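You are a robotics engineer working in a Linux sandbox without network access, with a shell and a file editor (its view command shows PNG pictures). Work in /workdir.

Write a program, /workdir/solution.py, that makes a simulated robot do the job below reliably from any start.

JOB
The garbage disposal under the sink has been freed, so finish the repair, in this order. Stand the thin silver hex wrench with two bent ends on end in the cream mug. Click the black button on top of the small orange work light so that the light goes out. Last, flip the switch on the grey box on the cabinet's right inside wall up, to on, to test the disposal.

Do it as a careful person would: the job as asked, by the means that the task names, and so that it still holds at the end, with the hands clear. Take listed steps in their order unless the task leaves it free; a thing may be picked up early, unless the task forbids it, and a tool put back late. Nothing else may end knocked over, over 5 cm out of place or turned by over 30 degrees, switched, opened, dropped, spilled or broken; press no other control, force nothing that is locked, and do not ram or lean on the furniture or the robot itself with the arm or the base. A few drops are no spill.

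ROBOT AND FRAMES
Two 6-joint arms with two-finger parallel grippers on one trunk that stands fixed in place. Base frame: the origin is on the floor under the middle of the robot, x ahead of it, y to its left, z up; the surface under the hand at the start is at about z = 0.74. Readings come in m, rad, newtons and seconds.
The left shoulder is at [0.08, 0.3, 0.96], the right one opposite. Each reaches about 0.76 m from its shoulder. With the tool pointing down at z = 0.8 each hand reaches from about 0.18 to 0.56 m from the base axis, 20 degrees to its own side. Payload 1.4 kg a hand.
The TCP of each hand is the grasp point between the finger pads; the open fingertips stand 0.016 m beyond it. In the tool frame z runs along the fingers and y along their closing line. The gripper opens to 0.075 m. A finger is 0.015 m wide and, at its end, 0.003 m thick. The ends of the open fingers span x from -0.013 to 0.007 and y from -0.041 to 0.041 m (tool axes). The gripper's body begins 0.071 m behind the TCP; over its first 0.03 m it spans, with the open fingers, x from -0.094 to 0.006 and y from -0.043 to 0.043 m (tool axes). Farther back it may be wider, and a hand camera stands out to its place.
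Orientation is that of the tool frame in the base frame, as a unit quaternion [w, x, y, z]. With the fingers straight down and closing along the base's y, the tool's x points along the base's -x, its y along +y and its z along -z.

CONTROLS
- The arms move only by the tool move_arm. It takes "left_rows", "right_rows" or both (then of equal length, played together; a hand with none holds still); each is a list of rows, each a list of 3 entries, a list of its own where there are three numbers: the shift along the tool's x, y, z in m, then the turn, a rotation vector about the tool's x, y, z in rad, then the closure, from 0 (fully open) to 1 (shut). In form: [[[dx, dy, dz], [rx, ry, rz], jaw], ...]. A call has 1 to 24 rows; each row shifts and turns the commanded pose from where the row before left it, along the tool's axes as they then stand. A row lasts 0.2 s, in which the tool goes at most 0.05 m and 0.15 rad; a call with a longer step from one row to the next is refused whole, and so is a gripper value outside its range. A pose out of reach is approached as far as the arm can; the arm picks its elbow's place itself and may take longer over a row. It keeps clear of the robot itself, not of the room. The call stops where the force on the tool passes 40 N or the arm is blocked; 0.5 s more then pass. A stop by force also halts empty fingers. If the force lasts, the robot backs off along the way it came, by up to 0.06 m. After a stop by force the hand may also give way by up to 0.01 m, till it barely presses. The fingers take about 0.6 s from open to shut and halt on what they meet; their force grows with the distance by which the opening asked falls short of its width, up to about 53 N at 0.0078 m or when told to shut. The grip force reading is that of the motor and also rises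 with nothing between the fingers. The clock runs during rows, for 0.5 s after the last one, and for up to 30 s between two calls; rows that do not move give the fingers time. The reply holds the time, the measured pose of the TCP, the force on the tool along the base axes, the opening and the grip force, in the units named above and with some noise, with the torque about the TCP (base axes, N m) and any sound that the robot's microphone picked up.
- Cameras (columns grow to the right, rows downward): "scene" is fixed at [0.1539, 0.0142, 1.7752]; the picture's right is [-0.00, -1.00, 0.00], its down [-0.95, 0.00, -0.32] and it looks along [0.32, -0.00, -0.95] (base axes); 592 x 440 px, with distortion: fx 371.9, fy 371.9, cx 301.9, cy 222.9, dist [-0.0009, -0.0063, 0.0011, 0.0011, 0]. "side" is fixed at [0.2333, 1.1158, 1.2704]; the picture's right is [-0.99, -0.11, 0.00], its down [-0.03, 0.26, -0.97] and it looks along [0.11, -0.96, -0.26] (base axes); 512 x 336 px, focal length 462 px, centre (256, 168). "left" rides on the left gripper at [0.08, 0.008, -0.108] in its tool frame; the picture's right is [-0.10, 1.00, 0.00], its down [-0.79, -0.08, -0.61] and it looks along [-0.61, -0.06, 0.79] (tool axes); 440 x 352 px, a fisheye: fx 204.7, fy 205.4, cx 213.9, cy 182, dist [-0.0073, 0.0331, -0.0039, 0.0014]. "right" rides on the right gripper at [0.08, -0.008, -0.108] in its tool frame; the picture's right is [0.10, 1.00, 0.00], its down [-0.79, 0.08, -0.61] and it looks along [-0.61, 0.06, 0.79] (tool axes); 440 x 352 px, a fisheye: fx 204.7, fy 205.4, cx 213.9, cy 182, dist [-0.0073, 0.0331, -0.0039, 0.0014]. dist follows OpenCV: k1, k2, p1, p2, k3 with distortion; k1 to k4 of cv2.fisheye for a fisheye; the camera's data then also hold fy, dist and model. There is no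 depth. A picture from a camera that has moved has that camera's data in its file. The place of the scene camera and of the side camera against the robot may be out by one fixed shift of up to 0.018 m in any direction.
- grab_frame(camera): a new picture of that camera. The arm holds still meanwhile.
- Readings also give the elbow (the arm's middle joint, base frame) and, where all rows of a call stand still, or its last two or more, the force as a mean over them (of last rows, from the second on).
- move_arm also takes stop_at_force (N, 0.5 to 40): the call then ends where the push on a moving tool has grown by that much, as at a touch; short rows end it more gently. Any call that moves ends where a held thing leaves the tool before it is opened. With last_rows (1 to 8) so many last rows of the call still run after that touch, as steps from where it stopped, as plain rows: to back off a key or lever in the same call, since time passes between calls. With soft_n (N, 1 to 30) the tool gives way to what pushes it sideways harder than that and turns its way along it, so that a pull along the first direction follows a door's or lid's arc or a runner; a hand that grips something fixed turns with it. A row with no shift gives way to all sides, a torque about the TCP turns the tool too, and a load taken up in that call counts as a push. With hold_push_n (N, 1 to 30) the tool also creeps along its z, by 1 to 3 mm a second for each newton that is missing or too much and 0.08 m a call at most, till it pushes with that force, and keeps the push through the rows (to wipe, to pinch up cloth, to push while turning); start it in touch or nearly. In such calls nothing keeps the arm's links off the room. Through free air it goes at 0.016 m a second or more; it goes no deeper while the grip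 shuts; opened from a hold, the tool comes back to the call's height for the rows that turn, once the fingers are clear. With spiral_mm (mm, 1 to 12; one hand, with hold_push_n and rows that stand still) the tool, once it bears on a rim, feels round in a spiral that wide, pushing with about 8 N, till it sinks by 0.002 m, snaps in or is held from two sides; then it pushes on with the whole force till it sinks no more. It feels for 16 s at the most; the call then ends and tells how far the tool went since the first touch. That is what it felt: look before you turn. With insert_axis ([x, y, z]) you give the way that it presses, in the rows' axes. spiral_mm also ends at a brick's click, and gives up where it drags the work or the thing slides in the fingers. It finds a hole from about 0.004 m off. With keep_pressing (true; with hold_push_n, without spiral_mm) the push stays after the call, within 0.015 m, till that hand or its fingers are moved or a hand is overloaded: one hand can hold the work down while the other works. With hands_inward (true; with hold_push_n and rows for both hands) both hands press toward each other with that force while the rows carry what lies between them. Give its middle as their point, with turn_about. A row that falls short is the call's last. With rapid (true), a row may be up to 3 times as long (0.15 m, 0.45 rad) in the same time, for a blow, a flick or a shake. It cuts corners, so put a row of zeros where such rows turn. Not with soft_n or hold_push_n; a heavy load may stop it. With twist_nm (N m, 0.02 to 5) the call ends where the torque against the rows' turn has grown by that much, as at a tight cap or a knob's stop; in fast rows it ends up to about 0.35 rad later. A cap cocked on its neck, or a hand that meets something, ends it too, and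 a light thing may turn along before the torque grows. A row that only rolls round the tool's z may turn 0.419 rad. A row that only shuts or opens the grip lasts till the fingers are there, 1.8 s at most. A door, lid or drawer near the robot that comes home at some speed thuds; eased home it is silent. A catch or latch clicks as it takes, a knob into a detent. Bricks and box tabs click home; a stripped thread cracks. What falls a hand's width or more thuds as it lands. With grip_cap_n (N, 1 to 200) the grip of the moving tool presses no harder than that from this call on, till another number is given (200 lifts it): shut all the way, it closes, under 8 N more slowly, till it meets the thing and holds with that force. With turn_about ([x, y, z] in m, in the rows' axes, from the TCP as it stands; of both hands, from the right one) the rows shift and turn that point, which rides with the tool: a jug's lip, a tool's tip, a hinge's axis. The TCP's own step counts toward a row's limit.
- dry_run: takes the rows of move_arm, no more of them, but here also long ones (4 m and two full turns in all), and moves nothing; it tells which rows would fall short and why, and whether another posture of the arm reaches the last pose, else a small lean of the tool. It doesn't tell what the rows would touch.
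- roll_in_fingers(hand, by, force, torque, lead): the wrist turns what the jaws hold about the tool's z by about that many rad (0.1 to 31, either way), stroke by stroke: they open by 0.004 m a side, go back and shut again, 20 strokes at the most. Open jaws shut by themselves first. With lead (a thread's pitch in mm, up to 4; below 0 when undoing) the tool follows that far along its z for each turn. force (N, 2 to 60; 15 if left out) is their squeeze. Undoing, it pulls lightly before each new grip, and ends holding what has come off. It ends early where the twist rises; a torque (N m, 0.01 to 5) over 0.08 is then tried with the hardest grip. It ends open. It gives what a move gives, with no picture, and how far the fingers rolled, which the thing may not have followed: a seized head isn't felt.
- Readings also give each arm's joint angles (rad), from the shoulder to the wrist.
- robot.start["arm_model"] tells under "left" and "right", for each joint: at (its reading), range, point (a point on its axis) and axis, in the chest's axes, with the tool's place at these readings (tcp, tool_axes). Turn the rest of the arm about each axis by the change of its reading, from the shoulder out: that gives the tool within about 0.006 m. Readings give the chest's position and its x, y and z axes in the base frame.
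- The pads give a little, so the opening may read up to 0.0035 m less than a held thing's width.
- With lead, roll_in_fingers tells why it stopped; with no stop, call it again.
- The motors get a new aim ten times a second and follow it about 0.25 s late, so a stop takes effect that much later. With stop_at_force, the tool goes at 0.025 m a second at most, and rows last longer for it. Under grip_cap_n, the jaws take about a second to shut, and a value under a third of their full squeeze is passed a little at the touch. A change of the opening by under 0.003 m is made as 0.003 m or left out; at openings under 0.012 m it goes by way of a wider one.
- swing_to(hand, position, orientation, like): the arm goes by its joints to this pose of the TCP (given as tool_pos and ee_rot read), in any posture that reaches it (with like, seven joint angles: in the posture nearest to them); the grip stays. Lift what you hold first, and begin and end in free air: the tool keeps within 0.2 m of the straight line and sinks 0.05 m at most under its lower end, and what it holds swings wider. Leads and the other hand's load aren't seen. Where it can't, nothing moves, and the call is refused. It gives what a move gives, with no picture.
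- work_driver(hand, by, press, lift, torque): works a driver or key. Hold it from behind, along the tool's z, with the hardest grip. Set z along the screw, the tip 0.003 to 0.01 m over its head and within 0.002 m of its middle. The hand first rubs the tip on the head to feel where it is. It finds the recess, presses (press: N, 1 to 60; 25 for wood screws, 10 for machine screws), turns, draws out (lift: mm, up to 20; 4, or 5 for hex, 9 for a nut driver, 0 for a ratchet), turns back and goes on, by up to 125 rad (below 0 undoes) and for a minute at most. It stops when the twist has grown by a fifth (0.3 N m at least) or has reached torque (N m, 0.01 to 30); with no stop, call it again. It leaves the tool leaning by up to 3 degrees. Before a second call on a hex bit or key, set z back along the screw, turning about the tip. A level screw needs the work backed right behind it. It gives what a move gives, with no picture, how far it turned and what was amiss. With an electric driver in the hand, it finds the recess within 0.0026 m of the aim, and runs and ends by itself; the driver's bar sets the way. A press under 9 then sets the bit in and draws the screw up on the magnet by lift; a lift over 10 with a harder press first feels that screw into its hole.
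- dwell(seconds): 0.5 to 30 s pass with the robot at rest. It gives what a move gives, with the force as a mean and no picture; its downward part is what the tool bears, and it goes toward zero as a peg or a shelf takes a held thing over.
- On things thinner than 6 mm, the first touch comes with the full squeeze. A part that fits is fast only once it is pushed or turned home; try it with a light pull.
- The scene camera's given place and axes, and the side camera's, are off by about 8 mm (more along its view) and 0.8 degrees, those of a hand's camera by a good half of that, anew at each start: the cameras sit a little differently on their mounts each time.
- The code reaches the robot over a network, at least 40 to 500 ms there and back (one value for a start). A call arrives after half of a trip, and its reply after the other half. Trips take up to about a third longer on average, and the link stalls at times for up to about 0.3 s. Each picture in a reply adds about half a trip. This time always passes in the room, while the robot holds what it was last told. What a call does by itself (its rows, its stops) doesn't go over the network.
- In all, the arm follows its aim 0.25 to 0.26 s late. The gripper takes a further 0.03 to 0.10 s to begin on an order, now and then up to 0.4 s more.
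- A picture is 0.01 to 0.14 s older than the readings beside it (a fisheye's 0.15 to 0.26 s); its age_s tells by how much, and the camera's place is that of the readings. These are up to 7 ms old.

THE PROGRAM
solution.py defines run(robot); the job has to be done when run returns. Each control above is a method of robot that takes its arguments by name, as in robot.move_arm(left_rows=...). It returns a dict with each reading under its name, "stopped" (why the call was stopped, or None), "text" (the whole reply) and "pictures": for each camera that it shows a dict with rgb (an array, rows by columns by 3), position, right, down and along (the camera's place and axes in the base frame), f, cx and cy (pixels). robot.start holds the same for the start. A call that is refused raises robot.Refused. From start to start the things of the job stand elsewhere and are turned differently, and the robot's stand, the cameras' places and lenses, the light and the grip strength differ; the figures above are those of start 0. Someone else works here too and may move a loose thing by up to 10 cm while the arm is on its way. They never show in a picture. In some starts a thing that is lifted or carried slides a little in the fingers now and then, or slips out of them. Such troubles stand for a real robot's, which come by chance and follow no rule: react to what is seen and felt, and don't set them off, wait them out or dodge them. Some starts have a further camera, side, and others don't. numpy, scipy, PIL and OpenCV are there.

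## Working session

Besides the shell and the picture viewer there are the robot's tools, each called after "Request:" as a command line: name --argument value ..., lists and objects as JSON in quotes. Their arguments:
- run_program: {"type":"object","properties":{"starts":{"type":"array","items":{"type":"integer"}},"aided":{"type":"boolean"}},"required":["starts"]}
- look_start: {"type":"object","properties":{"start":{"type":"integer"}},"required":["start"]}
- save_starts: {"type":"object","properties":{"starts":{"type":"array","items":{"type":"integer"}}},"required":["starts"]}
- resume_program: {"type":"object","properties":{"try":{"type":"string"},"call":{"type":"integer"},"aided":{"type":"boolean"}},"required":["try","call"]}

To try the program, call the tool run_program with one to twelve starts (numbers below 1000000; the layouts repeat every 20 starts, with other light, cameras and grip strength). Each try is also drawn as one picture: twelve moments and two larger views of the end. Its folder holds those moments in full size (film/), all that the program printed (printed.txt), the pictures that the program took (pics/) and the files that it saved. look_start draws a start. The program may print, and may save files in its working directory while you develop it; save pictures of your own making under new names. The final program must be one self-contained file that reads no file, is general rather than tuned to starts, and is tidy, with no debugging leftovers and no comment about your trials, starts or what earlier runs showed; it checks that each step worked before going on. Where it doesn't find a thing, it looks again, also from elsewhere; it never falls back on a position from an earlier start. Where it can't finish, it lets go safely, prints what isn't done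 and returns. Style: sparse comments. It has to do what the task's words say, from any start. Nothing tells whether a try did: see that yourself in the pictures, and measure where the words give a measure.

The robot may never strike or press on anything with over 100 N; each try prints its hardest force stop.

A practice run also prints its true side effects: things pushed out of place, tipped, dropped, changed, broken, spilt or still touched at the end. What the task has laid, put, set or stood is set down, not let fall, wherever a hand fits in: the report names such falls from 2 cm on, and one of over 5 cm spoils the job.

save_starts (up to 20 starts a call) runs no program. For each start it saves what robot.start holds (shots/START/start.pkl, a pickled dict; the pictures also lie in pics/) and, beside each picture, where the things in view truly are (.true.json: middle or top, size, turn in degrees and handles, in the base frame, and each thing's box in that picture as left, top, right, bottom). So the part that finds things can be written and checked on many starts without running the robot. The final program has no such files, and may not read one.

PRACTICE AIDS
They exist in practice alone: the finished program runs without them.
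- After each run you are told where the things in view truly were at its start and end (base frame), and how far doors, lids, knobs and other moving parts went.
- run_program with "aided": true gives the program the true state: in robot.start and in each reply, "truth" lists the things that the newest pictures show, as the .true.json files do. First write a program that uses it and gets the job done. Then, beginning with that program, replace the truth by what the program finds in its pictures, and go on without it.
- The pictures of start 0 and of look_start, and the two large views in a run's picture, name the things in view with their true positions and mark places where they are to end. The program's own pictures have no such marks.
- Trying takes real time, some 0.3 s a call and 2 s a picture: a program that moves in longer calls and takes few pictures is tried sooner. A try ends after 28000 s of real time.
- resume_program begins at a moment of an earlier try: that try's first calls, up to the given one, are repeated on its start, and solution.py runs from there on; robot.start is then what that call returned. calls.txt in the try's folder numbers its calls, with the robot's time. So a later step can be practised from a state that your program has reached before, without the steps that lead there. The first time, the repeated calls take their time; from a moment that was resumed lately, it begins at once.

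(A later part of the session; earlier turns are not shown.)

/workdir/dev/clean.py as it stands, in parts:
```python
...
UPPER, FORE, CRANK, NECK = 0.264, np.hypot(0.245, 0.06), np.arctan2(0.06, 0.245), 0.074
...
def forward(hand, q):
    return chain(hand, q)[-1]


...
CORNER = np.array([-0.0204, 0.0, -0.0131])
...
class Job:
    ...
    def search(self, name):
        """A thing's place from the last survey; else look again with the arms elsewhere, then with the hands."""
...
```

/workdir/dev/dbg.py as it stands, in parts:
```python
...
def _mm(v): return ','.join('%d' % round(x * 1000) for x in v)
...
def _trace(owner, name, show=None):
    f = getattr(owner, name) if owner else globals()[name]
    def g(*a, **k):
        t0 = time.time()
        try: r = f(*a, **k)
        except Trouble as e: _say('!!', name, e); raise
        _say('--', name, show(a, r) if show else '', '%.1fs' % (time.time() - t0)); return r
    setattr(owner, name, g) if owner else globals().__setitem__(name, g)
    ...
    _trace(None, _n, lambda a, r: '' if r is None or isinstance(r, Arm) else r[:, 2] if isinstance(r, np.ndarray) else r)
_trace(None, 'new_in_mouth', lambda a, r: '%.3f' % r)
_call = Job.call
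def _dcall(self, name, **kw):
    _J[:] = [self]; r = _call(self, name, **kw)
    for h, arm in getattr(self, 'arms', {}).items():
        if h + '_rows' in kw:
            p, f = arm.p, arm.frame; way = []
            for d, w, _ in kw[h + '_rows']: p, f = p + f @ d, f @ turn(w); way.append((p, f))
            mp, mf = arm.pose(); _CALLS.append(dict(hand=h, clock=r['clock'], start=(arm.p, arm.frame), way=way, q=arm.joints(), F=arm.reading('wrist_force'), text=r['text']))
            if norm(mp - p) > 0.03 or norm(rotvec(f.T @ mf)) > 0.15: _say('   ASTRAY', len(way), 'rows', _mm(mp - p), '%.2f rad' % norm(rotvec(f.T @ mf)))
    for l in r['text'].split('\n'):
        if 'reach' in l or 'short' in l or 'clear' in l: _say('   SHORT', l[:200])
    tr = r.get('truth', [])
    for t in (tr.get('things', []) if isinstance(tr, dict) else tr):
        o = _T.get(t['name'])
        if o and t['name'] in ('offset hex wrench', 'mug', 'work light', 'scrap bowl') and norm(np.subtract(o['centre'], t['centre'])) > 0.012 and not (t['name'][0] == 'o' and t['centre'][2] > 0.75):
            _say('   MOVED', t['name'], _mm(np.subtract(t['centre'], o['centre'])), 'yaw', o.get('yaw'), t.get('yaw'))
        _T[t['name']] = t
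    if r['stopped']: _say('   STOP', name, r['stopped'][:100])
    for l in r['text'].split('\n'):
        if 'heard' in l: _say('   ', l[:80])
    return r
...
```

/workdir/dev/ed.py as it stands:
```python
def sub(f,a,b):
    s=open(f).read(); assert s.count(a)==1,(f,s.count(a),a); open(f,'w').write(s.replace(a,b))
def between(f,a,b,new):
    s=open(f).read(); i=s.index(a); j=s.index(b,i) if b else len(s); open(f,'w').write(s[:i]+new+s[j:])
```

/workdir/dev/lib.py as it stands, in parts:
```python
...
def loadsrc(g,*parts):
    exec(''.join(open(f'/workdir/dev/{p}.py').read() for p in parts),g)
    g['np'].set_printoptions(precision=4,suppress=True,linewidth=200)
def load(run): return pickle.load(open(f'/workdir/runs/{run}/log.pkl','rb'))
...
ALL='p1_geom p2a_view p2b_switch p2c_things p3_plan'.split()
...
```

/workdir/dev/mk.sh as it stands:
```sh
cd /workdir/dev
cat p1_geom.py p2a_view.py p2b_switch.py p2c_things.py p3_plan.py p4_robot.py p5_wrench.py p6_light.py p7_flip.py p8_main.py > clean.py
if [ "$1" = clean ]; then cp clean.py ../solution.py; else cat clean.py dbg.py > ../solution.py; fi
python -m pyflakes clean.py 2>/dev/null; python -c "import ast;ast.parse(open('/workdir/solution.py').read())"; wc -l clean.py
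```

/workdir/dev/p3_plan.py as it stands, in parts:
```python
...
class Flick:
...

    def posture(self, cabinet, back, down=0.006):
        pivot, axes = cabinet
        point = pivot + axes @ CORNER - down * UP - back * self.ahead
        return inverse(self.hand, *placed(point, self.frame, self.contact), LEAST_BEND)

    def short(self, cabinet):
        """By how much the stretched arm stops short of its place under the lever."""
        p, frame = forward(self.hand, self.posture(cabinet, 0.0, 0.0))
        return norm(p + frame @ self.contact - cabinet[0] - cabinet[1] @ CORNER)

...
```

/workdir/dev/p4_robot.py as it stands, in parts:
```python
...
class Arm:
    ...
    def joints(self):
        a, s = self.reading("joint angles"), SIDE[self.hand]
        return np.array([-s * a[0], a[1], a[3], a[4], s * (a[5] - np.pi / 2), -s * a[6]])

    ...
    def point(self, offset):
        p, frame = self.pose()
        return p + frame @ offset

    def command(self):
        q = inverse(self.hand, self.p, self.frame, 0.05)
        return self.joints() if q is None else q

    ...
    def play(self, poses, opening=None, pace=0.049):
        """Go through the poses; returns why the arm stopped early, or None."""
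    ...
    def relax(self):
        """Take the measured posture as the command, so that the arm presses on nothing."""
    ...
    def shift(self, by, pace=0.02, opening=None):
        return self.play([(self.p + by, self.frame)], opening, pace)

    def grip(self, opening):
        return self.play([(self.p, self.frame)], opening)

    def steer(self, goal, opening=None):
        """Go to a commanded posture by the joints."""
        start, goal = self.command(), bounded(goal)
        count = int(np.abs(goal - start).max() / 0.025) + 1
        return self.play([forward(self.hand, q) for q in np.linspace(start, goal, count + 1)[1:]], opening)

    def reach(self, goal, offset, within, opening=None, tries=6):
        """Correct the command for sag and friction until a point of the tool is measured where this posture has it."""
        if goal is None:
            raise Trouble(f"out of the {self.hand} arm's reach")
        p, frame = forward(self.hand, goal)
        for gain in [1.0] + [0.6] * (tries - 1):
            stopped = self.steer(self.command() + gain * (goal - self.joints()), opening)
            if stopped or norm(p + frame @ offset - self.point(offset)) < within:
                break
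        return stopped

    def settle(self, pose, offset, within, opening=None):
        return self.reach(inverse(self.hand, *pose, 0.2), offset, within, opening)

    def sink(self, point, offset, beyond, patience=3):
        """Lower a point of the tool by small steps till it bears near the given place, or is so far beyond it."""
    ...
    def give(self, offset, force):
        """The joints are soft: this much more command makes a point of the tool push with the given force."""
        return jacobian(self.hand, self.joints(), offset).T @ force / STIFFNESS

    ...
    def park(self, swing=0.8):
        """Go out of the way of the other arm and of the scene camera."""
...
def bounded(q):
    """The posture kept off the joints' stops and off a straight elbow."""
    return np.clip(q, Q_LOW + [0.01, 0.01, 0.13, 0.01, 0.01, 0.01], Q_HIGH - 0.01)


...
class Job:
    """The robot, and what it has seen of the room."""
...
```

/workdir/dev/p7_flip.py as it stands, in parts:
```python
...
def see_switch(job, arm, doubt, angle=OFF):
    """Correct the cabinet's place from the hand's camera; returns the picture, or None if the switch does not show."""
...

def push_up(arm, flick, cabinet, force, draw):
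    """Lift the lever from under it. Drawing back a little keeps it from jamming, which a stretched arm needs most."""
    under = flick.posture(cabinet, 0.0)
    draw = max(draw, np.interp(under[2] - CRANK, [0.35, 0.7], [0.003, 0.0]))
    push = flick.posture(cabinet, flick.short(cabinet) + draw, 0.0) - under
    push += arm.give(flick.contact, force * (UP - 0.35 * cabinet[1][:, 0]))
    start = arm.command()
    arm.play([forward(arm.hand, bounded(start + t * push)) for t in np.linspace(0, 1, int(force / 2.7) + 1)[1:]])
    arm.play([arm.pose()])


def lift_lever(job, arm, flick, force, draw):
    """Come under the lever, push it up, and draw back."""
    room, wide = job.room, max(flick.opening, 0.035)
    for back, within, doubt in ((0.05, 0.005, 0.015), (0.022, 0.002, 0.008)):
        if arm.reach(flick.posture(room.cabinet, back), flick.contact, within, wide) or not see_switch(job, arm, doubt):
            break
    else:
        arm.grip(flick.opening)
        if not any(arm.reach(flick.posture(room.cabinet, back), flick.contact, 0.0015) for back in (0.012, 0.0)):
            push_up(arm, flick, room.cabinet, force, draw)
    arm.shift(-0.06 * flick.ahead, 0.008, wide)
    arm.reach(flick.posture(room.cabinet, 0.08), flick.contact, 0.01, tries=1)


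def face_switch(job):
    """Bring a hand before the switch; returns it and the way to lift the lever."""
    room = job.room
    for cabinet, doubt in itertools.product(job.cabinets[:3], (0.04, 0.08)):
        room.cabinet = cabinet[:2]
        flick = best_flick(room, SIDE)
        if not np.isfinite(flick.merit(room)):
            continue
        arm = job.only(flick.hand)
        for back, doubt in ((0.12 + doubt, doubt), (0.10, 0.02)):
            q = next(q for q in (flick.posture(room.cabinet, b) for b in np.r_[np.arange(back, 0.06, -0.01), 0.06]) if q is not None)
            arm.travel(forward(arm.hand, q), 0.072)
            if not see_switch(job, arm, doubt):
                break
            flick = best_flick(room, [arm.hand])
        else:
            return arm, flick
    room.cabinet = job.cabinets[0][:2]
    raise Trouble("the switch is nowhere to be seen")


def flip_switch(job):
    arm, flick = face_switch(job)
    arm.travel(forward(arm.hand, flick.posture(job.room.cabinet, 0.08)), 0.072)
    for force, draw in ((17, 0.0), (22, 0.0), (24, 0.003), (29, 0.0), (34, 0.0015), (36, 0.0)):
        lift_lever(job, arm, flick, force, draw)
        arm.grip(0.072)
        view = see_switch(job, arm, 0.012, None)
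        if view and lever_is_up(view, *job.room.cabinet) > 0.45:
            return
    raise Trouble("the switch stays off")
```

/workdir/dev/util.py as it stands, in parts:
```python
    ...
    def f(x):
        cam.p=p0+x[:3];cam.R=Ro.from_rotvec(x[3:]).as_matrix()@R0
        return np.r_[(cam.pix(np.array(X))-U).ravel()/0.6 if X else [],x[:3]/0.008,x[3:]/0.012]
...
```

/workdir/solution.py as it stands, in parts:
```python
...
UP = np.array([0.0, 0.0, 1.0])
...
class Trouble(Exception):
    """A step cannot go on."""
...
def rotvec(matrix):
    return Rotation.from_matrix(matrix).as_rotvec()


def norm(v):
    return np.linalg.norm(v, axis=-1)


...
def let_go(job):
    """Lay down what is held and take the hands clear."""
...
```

View /workdir/pics/o.png

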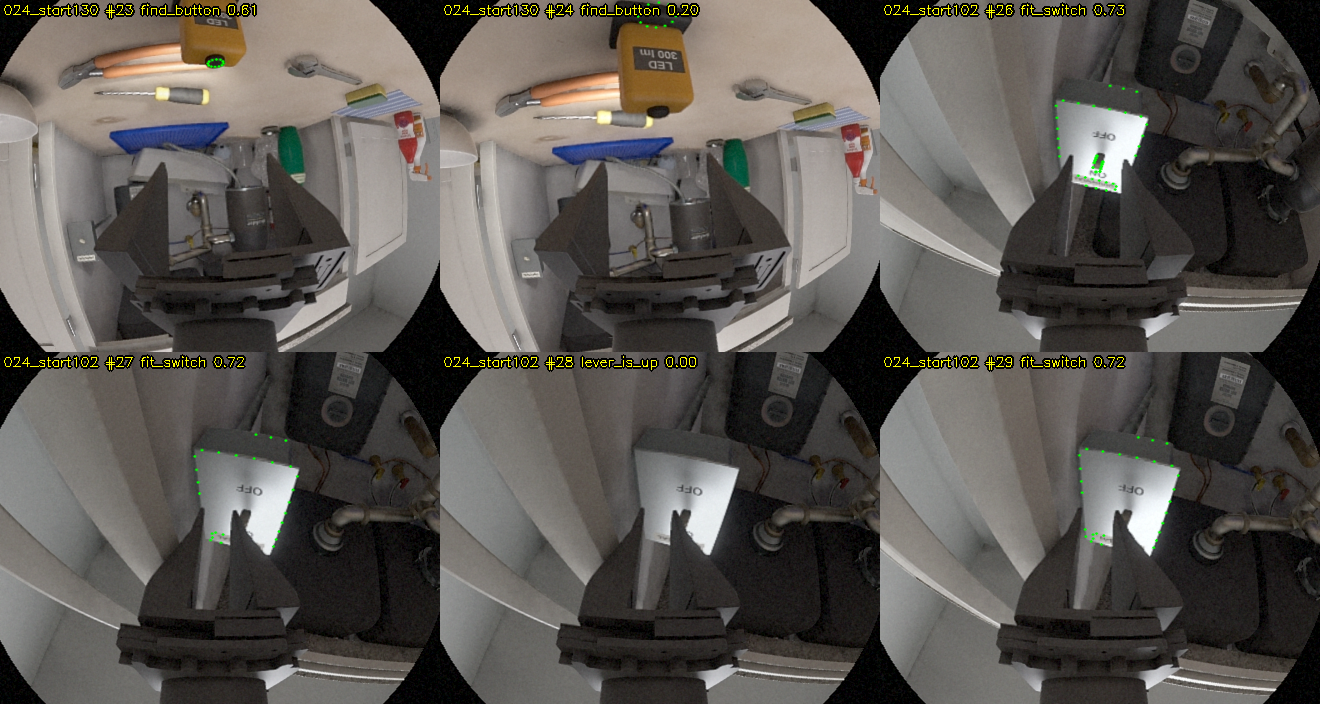

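```bash
cd /workdir/dev; export OMP_NUM_THREADS=1 OPENBLAS_NUM_THREADS=1; cat > t_push.py <<'E'
from lib import *
G=globals();loadsrc(G,*ALL)
np.set_printoptions(precision=2,suppress=True,linewidth=200)
import re
run=os.path.basename(sorted(glob.glob('/workdir/runs/*_start'+sys.argv[1]))[-1]) if 'start' not in sys.argv[1] else sys.argv[1]
L=load(run);C=pickle.load(open(f'/workdir/runs/{run}/calls.pkl','rb'))
es=[e for e in L if e['name']=='fit_switch' and e['args'][3]==0.008]
t0=es[0]['last']['clock'];t1=float(sys.argv[2]) if len(sys.argv)>2 else 1e9
for c in C:
    if not t0<c['clock']<t0+t1: continue
    pv,ax,_=[e for e in es if e['last']['clock']<c['clock']][-1]['out']
    h=c['hand'];p,f=forward(h,c['q']);cp,cf=c['way'][-1];con=np.array([-0.010,0,0.007]) if abs(f[2,1])<0.7 else np.array([0,0.0405,0.008])
    at=lambda p,f:(((p+f@con-pv)@ax-CORNER)*1000).round(0)
    print('%.1f'%c['clock'],len(c['way']),'at',at(p,f),'cmd',at(cp,cf),'F',(c['F']@ax).round(0),'z',f[:,2]@ax,'bend %.2f'%(c['q'][2]-CRANK),'op',re.search(h+r'_opening: (\S+)',c['text'])[1],'STOP'*('stopped' in c['text']),'click'*('click' in c['text']))
E
python t_push.py 102 60; ls ../runs/024_start102/film; cat p2b_switch.py
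```

```text
183.4 1 at [-22.   5.  -7.] cmd [-19.   3. -17.] F [-8. -4.  1.] z [ 0.93 -0.18  0.33] bend 0.65 op 0.0  
185.5 5 at [-11.   3. -11.] cmd [ -9.   1. -16.] F [-15.  -6.   1.] z [ 0.93 -0.18  0.31] bend 0.53 op 0.0  
186.6 1 at [-11.   3. -11.] cmd [ -9.   1. -13.] F [0. 1. 0.] z [ 0.93 -0.18  0.31] bend 0.54 op 0.0  
187.8 1 at [-11.   3. -10.] cmd [-10.   1. -11.] F [-4. -1.  2.] z [ 0.93 -0.18  0.32] bend 0.53 op 0.0  
189.1 1 at [-11.   1. -10.] cmd [-10.   0.  -9.] F [-8. -3.  1.] z [ 0.93 -0.19  0.32] bend 0.53 op 0.0  
190.2 1 at [-12.   3.  -9.] cmd [-10.   1.  -7.] F [-2. -0. -1.] z [ 0.93 -0.19  0.32] bend 0.53 op 0.0  
191.4 1 at [-12.   3.  -9.] cmd [-10.   1.  -5.] F [-3. -0. -1.] z [ 0.93 -0.19  0.32] bend 0.53 op 0.0  
193.8 7 at [-7.  3.  0.] cmd [ 1. -2. -2.] F [-28.  -8.  -0.] z [ 0.92 -0.22  0.34] bend 0.39 op 0.0  
195.2 2 at [-7.  2. -0.] cmd [ 6. -4. -6.] F [-16.  -0.  -2.] z [ 0.91 -0.22  0.34] bend 0.37 op 0.0  
196.5 2 at [-6.  3. -1.] cmd [  9.  -5. -10.] F [-22.  -2.  -2.] z [ 0.91 -0.22  0.34] bend 0.35 op 0.0  
197.9 2 at [-6.  3. -1.] cmd [ 12.  -7. -14.] F [-21.  -0.  -2.] z [ 0.91 -0.22  0.34] bend 0.36 op 0.0  
199.2 2 at [-6.  1. -1.] cmd [ 15.  -9. -18.] F [-22.   1.  -3.] z [ 0.91 -0.22  0.34] bend 0.37 op 0.0  
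200.3 1 at [-5.  2. -2.] cmd [ 18. -10. -22.] F [-25.   0.  -4.] z [ 0.92 -0.21  0.34] bend 0.37 op 0.0  
203.0 6 at [-6. -5.  7.] cmd [-64. -16. 222.] F [-7. -3.  2.] z [ 0.91 -0.22  0.34] bend 0.42 op 0.0 STOP 
205.3 1 at [-7. -5.  7.] cmd [-7. -5.  7.] F [-0.  1.  1.] z [ 0.91 -0.22  0.34] bend 0.42 op 0.0  
206.6 8 at [-12. -15.   8.] cmd [-66.   7.   5.] F [12.  6.  1.] z [ 0.9  -0.3   0.31] bend 0.45 op 0.0174 STOP 
209.5 24 at [-14. -12.   7.] cmd [-75.  14.  -8.] F [15.  8.  1.] z [ 0.9  -0.31  0.31] bend 0.46 op 0.0187 STOP 
217.1 1 at [-14. -14.   7.] cmd [-14. -12.   7.] F [19. 11.  0.] z [ 0.9  -0.32  0.3 ] bend 0.45 op 0.0196  
219.9 18 at [-15. -14.   7.] cmd [-52.  12.  -6.] F [19. 10.  0.] z [ 0.9  -0.32  0.29] bend 0.46 op 0.02 STOP 
222.3 8 at [-16. -12.   6.] cmd [-73.  -3.   4.] F [8. 5. 0.] z [ 0.91 -0.32  0.28] bend 0.48 op 0.0209 STOP 
225.2 24 at [-17. -13.   5.] cmd [-78.  16.  -7.] F [11.  6.  1.] z [ 0.91 -0.33  0.26] bend 0.48 op 0.022 STOP 
233.7 1 at [-17. -14.   6.] cmd [-17. -13.   5.] F [17. 10.  1.] z [ 0.9  -0.34  0.26] bend 0.46 op 0.0227  
237.2 18 at [-23.   1.   7.] cmd [-52.  11.  -7.] F [5. 4. 2.] z [ 0.92 -0.3   0.26] bend 0.53 op 0.0348 STOP 
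00_0s.png
01_16s.png
02_49s.png
03_71s.png
04_93s.png
05_111s.png
06_128s.png
07_155s.png
08_174s.png
09_204s.png
10_249s.png
11_284s.png


# ---------------------------------------------------------------- the switch

# About the lever's pivot: x into the cabinet, y to the left, z up.
PLATE = grid([0], [-0.040, 0.030], [-0.054, 0.054])
LABEL = grid([0], [-0.0318, 0.0218], [0.038, 0.0514])
BOX = grid([0.002, 0.0423], [-0.0353, 0.0253], [-0.0495, 0.0495])
LEVER = grid([-0.024, 0], [-0.003, 0.003], [-0.0033, 0.0033])
OFF, ON = np.radians(-25), np.radians(25)


# Edges that tell where the cabinet stands: the mat on its floor, the foot and hinge side of the door, the stile.
MAT = strokes([[0.25, 0.472, -0.29], [0.063, 0.458, -0.29], [0.088, 0.085, -0.29], [0.25, 0.096, -0.29]], 0.06)
JOINERY = np.concatenate([strokes(line, 0.07) for line in ([[-0.121, -0.07, -0.264], [-0.143, -0.5, -0.264]],
                                                           [[-0.105, -0.0645, 0.15], [-0.105, -0.0645, -0.26]],
                                                           [[-0.064, -0.026, 0.15], [-0.064, -0.026, -0.29]])])


def find_cabinet(view):
    """Likely places of the switch's pivot with the cabinet's axes, best first."""
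    outline = np.concatenate([MAT, JOINERY])
    kind = np.repeat([REDDER, DARKER], [len(MAT), len(JOINERY)], 0)

    def score(tries):
        steps = np.c_[tries[:, :2], np.tile([SWITCH_Z, 0, 0], (len(tries), 1)), tries[:, 2]]
        return view.edginess(moved(outline, steps), kind, 0.08).mean(1)

    view.blur(3.0)
    tries = grid(np.arange(0.45, 1.0, 0.016), np.arange(-0.7, 0.7, 0.016), np.radians(np.arange(-72, 73, 4)))
    starts = peaks(tries, in_parts(score, tries), 0.06, 5)
    view.blur(1.2)
    fits = sorted((climb(score, x, [0.008, 0.008, 0.03], 8) for x in starts), key=lambda fit: -fit[1])
    view.blur(0.7)
    return [(np.r_[x[:2], SWITCH_Z], rz(x[2]), value) for x, value in fits]


def switch_outline(view, pivot, axes, angle):
    """The switch's edges that this camera can see; with no angle, all but the lever's."""
    eye = (view.p - pivot) @ axes

    def around(corners, length):
        return (silhouette(view, corners @ axes.T + pivot, length) - pivot) @ axes

    plate, label, box = around(PLATE, 0.012), around(LABEL, 0.008), around(BOX, 0.012)
    middle = box[:, 1]
    through = eye + (middle - eye) * (eye[0] / (eye[0] - middle[:, 0]))[:, None]
    beside = ((through < PLATE[0] - 0.003) | (through > PLATE[-1] + 0.003))[:, 1:].any(1)
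    parts = [(plate, BRIGHTER), (label[label[:, 1, 2] < 0.051], YELLOWER * [2, 1, 1, 1]),
             (box[beside & (middle[:, 0] > 0.04) & (middle[:, 1] > -0.015)], DARKER)]
    if angle is not None:
        lever = around(LEVER @ ry(angle).T, 0.005)
        parts += [(lever[lever[:, 1, 0] < -0.003], YELLOWER)] * 2
    return shown(view, [(part @ axes.T + pivot, kind) for part, kind in parts])


def fit_switch(view, pivot, axes, doubt, angle):
    """Pivot, axes and score of the switch in a hand's picture, within doubt of where it is expected."""
    spread = np.r_[[doubt] * 3, [0.02 + 2 * doubt] * 3]
    outline, kind = switch_outline(view, pivot, axes, angle)
    if len(outline) < 15:
        return pivot, axes, 0.0
    sight = (pivot - view.p) / norm(pivot - view.p)
    side = np.cross(sight, UP) / norm(np.cross(sight, UP))
    across = np.arange(-doubt, doubt, 0.006 * norm(pivot - view.p) + 0.0005)
    turns = np.linspace(-1, 1, 3 + 2 * (doubt > 0.02)) * min(0.02 + 2.5 * doubt, 0.12)
    steps = grid(across, across, np.linspace(-doubt, doubt, 5), turns)
    steps = np.c_[steps[:, :3] @ [side, np.cross(sight, side), sight], steps[:, 3:] * sight]
    values = in_parts(lambda part: view.edginess(moved(outline - pivot, part) + pivot, kind).mean(1), steps)
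    values -= 0.004 * ((steps / spread) ** 2).sum(1)
    return best_of(fit_body(view, partial(switch_outline, angle=angle), pivot, axes, spread, start)
                   for start in steps[np.argsort(-values)[[0, 1, 3, 8]]])


def lever_is_up(view, pivot, axes):
    lever = silhouette(view, LEVER @ ry(ON).T @ axes.T + pivot, 0.005)
    lever = lever[((lever[:, 1] - pivot) @ axes[:, 0] < -0.012) & view.clear(lever).all(1)]
    nudges = grid(*[[-0.001, 0, 0.001]] * 3)[:, None, None]
    return view.edginess(lever + nudges, YELLOWER * [0, 1, 1, 1]).mean(1).max() if len(lever) > 2 else 0.0
```

```bash
cd /workdir/dev; export OMP_NUM_THREADS=1 OPENBLAS_NUM_THREADS=1; python t_push.py 100 70 | cut -c1-150; for s in 101 104 106 107 111 116 118; do echo == $s; python t_push.py $s 40 | grep -B2 -A1 click | cut -c1-150; done
```

```text
149.6 1 at [-18.  10.  -5.] cmd [-17.  11. -12.] F [-5.  3.  0.] z [ 0.88 -0.4   0.24] bend 1.10 op 0.0  
150.8 3 at [-12.   5.  -5.] cmd [-10.   6. -13.] F [-6.  3.  0.] z [ 0.88 -0.4   0.24] bend 1.04 op 0.0  
152.4 5 at [-1.  0. -7.] cmd [  2.   1. -14.] F [-7.  4.  2.] z [ 0.88 -0.4   0.24] bend 0.94 op 0.0  
154.7 6 at [-1. -4. -4.] cmd [-74.  14. 237.] F [-9.  6. -2.] z [ 0.89 -0.4   0.22] bend 0.93 op 0.0 STOP 
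156.3 1 at [-1. -3. -5.] cmd [-1. -2. -4.] F [ 1. -1.  0.] z [ 0.89 -0.4   0.22] bend 0.93 op 0.0  
158.5 8 at [-52.  23. -12.] cmd [-55.  22.  -2.] F [ 8. -4. -3.] z [ 0.89 -0.4   0.2 ] bend 1.35 op 0.035  
160.3 6 at [-74.  33.  -3.] cmd [-76.  33.   7.] F [ 4. -2. -2.] z [ 0.88 -0.4   0.25] bend 1.48 op 0.035  
161.3 1 at [-74.  33.  -3.] cmd [-76.  33.   7.] F [ 5. -2. -2.] z [ 0.88 -0.4   0.24] bend 1.49 op 0.0719  
164.2 8 at [-51.  20.  16.] cmd [-48.  19.   9.] F [-4.  4.  2.] z [ 0.88 -0.4   0.27] bend 1.31 op 0.035  
165.0 1 at [-47.  20.   6.] cmd [-45.  18.  -1.] F [-5.  3.  1.] z [ 0.88 -0.4   0.25] bend 1.30 op 0.035  
165.8 1 at [-46.  18.   0.] cmd [-44.  18.  -5.] F [-3.  2. -1.] z [ 0.88 -0.4   0.24] bend 1.29 op 0.035  
169.2 8 at [-21.   8.  -2.] cmd [-18.   8. -10.] F [-6.  3.  1.] z [ 0.88 -0.4   0.25] bend 1.11 op 0.035  
170.0 1 at [-20.   8.  -6.] cmd [-18.   8. -11.] F [-6.  4.  0.] z [ 0.88 -0.41  0.24] bend 1.11 op 0.035  
171.6 1 at [-20.   8.  -5.] cmd [-18.   8. -11.] F [-2.  0.  1.] z [ 0.88 -0.41  0.24] bend 1.11 op 0.0  
172.8 3 at [-12.   5.  -5.] cmd [ -9.   5. -12.] F [-9.  4.  1.] z [ 0.88 -0.4   0.24] bend 1.04 op 0.0  
174.4 5 at [ 1.  0. -5.] cmd [  3.   1. -13.] F [-10.   6.   2.] z [ 0.88 -0.4   0.24] bend 0.93 op 0.0  
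177.4 8 at [-13.   3.  26.] cmd [-115.   31.  298.] F [ 4. -3. -2.] z [ 0.87 -0.37  0.33] bend 1.01 op 0.0 STOP click
179.0 1 at [-14.   2.  26.] cmd [-14.   2.  26.] F [-1. -1.  0.] z [ 0.87 -0.37  0.33] bend 1.01 op 0.0  
181.2 8 at [-65.  27.  18.] cmd [-68.  27.  28.] F [ 5. -3. -2.] z [ 0.87 -0.38  0.31] bend 1.40 op 0.035  
182.6 4 at [-75.  32.   1.] cmd [-76.  33.   7.] F [ 1. -1. -1.] z [ 0.88 -0.4   0.26] bend 1.48 op 0.035  
183.6 1 at [-76.  31.  -0.] cmd [-76.  33.   7.] F [ 3. -4. -3.] z [ 0.88 -0.4   0.25] bend 1.48 op 0.0719  
188.7 18 at [-452.  531.   23.] cmd [-451.  531.   25.] F [-1. -2. -4.] z [ 0.38  0.41 -0.83] bend 1.78 op 0.075  
== 101
264.7 1 at [ 1.  0. -7.] cmd [  3.   2. -12.] F [0. 1. 0.] z [ 0.63 -0.68  0.37] bend 0.45 op 0.0  
265.6 1 at [ 1.  1. -8.] cmd [  3.   2. -11.] F [0. 1. 2.] z [ 0.64 -0.68  0.37] bend 0.45 op 0.0  
267.6 6 at [-111.   60.  258.] cmd [-106.   52.  242.] F [ 3. -6.  1.] z [ 0.28 -0.36  0.89] bend 0.39 op 0.0  click
268.5 1 at [-111.   59.  257.] cmd [-111.   60.  257.] F [-6. 13. -2.] z [ 0.28 -0.37  0.89] bend 0.38 op 0.0  
== 104
163.5 1 at [ 1.  1. -8.] cmd [ 4.  3. -9.] F [-1.  0.  1.] z [ 0.92 -0.37  0.13] bend 1.22 op 0.0  
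164.4 1 at [ 1.  1. -8.] cmd [ 3.  2. -8.] F [-1.  1. -0.] z [ 0.92 -0.37  0.13] bend 1.22 op 0.0  
166.4 6 at [-44.   4. 211.] cmd [-44.   3. 200.] F [-3.  4.  3.] z [ 0.75 -0.28  0.6 ] bend 1.11 op 0.0  click
167.3 1 at [-44.   2. 207.] cmd [-44.   4. 210.] F [-3.  4. -1.] z [ 0.75 -0.29  0.6 ] bend 1.11 op 0.0  
== 106
172.9 1 at [ 0.  1. -7.] cmd [  2.   1. -16.] F [-7.  6.  2.] z [ 0.84 -0.39  0.37] bend 0.54 op 0.0  
173.8 1 at [ 1.  0. -7.] cmd [  2.   1. -15.] F [-6.  3.  1.] z [ 0.84 -0.39  0.36] bend 0.53 op 0.0  
176.2 6 at [-4. -2. 17.] cmd [-93.  47. 240.] F [-8.  4. -1.] z [ 0.82 -0.39  0.41] bend 0.52 op 0.0 STOP click
178.0 1 at [-4. -1. 15.] cmd [-4. -2. 15.] F [-0. -0.  0.] z [ 0.82 -0.39  0.41] bend 0.52 op 0.0  
== 107
164.3 1 at [ -1.   1. -14.] cmd [  3.  -2. -16.] F [-8. -5.  0.] z [0.96 0.   0.29] bend 0.46 op 0.0  
165.2 1 at [-0.  0. -7.] cmd [  3.  -3. -11.] F [1. 1. 0.] z [ 0.95 -0.01  0.3 ] bend 0.44 op 0.0  
167.7 6 at [-7.  2. 18.] cmd [-84. -22. 233.] F [-4. -1. -0.] z [ 0.94 -0.02  0.35] bend 0.46 op 0.0 STOP click
169.5 1 at [-6. -0. 14.] cmd [-6.  1. 15.] F [-0. -0.  0.] z [ 0.94 -0.02  0.34] bend 0.46 op 0.0  
== 111
154.2 1 at [-10.   5.  -5.] cmd [ -8.   5. -15.] F [-5.  4.  1.] z [ 0.86 -0.37  0.35] bend 0.71 op 0.0  
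156.1 6 at [-1. -1. -7.] cmd [  2.  -0. -16.] F [-9.  7.  2.] z [ 0.86 -0.37  0.34] bend 0.58 op 0.0  
158.5 6 at [-9. -4. 19.] cmd [-93.  32. 239.] F [-10.   6.   0.] z [ 0.84 -0.36  0.41] bend 0.58 op 0.0 STOP click
160.3 1 at [-9. -4. 17.] cmd [-8. -3. 17.] F [-6.  4.  2.] z [ 0.84 -0.36  0.4 ] bend 0.58 op 0.0  
== 116
399.4 4 at [-11.   2.  -5.] cmd [ -9.  -1. -12.] F [-3. -2.  1.] z [ 0.95 -0.12  0.29] bend 0.47 op 0.0  
401.6 5 at [-0.  0. -7.] cmd [  3.  -3. -13.] F [ 2.  3. -1.] z [ 0.95 -0.12  0.29] bend 0.36 op 0.0  
403.8 6 at [-12.   6.  28.] cmd [-57. -18. 186.] F [ 17.  21. -18.] z [ 0.92 -0.13  0.36] bend 0.32 op 0.0  click
405.7 4 at [-15.   9.  38.] cmd [-12.   6.  29.] F [1. 2. 0.] z [ 0.92 -0.13  0.37] bend 0.29 op 0.0  
== 118
586.4 1 at [-12.   1.  -6.] cmd [-10.  -1. -14.] F [-10.  -2.   1.] z [ 0.96 -0.15  0.24] bend 0.55 op 0.0  
588.5 7 at [-1.  1. -5.] cmd [  1.  -3. -14.] F [-16.  -7.   2.] z [ 0.96 -0.15  0.24] bend 0.37 op 0.0  
591.0 6 at [-5.  1. 21.] cmd [-69.  -1. 232.] F [-12.  -3.   0.] z [ 0.94 -0.19  0.27] bend 0.37 op 0.0 STOP click
592.8 1 at [-5.  3. 20.] cmd [-5.  2. 20.] F [-1.  0. -1.] z [ 0.95 -0.19  0.27] bend 0.37 op 0.0  
```

```bash
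cd /workdir/dev; export OMP_NUM_THREADS=1 OPENBLAS_NUM_THREADS=1; python - <<'E'
from ed import *
sub('p3_plan.py','def posture(self, cabinet, back, down=0.006):','def posture(self, cabinet, back, down=0.011):')
between('p7_flip.py','def push_up(','def face_switch(','''def push_up(arm, flick, cabinet, force, draw):
    """Lift the lever from under it. Drawing back a little keeps it from jamming, which a stretched arm needs most."""
    under = flick.posture(cabinet, 0.0, 0.004)
    draw = max(draw, np.interp(under[2] - CRANK, [0.35, 0.7], [0.003, 0.0]))
    push = flick.posture(cabinet, flick.short(cabinet) + draw, 0.0) - under
    push += arm.give(flick.contact, force * (UP - 0.35 * cabinet[1][:, 0]))
    start = arm.command()
    if not arm.play([forward(arm.hand, bounded(start + t * push)) for t in np.linspace(0, 1, int(force / 2.7) + 1)[1:]]):
        arm.relax()


def come_under(arm, flick, cabinet):
    """Bring the finger in well below the lever and then up to it; returns whether it got there."""
    for back, down, within in ((0.012, 0.011, 0.003), (0.0, 0.011, 0.003), (0.0, 0.004, 0.0015)):
        goal = flick.posture(cabinet, back, down)
        if arm.reach(goal, flick.contact, within) or arm.miss(goal, flick.contact) > 0.006:
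            return False
    return True


def lift_lever(job, arm, flick, forces, draw):
    """Push the lever up ever harder till it gives, and draw back."""
    room, clicks = job.room, job.clicks
    for back, within, doubt in ((0.05, 0.005, 0.015), (0.022, 0.002, 0.008)):
        if arm.reach(flick.posture(room.cabinet, back), flick.contact, within, max(flick.opening, 0.035)):
            break
        if not see_switch(job, arm, doubt):
            break
    else:
        arm.grip(flick.opening)
        for force in forces:
            if job.clicks > clicks or arm.point(flick.contact)[2] > room.cabinet[0][2] or not come_under(arm, flick, room.cabinet):
                break
            push_up(arm, flick, room.cabinet, force, draw)
    if all(arm.shift(-0.05 * flick.ahead, 0.008) for _ in range(3)):
        raise Trouble("the hand is caught at the switch")
    arm.reach(flick.posture(room.cabinet, 0.08), flick.contact, 0.01, tries=1)


''')
sub('p7_flip.py','''    for force, draw in ((17, 0.0), (22, 0.0), (24, 0.003), (29, 0.0), (34, 0.0015), (36, 0.0)):
        lift_lever(job, arm, flick, force, draw)''','''    for forces, draw in (((6, 9, 12, 15, 18), 0.0), ((19, 24), 0.0), ((19, 25), 0.003), ((26, 31), 0.0), ((28, 34), 0.0015), ((30, 36), 0.0)):
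        lift_lever(job, arm, flick, forces, draw)''')
sub('p4_robot.py','''        p, frame = forward(self.hand, goal)
        for gain in [1.0] + [0.6] * (tries - 1):
            stopped = self.steer(self.command() + gain * (goal - self.joints()), opening)
            if stopped or norm(p + frame @ offset - self.point(offset)) < within:
                break
        return stopped
''','''        for gain in [1.0] + [0.6] * (tries - 1):
            stopped = self.steer(self.command() + gain * (goal - self.joints()), opening)
            if stopped or self.miss(goal, offset) < within:
                break
        return stopped

    def miss(self, goal, offset):
        p, frame = forward(self.hand, goal)
        return norm(p + frame @ offset - self.point(offset))
''')
sub('dbg.py',"_trace(None, 'new_in_mouth'","""_trace(None, 'push_up', lambda a, r: 'force %d -> %s bend %.2f' % (a[3], _mm((a[0].point(a[1].contact) - a[2][0]) @ a[2][1] - CORNER), a[0].joints()[2] - CRANK))
_trace(None, 'come_under', lambda a, r: '%s %s' % (r, _mm((a[0].point(a[1].contact) - a[2][0]) @ a[2][1] - CORNER)))
_trace(None, 'new_in_mouth'""")
sub('dbg.py',"if norm(mp - p) > 0.03 or norm(rotvec(f.T @ mf)) > 0.15:","if 0.03 < norm(mp - p) and not (p[2] > 1.06 and p[0] > 0.55):")
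E
cat > sw.sh <<'E'
cd /workdir/dev; bash mk.sh; cat >> ../solution.py <<'F'

def _run(robot):
    job = Job(robot)
    for arm in job.arms.values(): arm.shift(0.08 * UP); arm.park()
    try: flip_switch(job)
    except Trouble as e: print(e)
    let_go(job)
F
E
cat > swrep.sh <<'E'
for d in $(ls -d /workdir/runs/$1_start* | sort -V); do echo "== $(basename $d) $(grep best_flick $d/dbg.txt | tail -1 | cut -c20-80)"; grep -E "STOP|!!|heard|lever_is|push_up|come_under|SHORT|Trace|Error" $d/dbg.txt | sed -E 's/ [0-9.]+s$//; s/^ *[0-9.]+ +(-- )?//; s/STOP move_arm stopped in row [0-9]+ \((left|right) hand\)://; s/; the commanded.*//; s/the arm was blocked.*/BL/; s/the force on the tool passed its limit at ([0-9]+).*/F\1/; s/come_under True/u/; s/push_up force/P/; s/ bend.*//; s/heard: //; s/#[0-9]+ lever_is_up hand/up/' | cut -c1-50 | tr '\n' '|'; echo; done
E
bash sw.sh
```

```text
1657 clean.py
```

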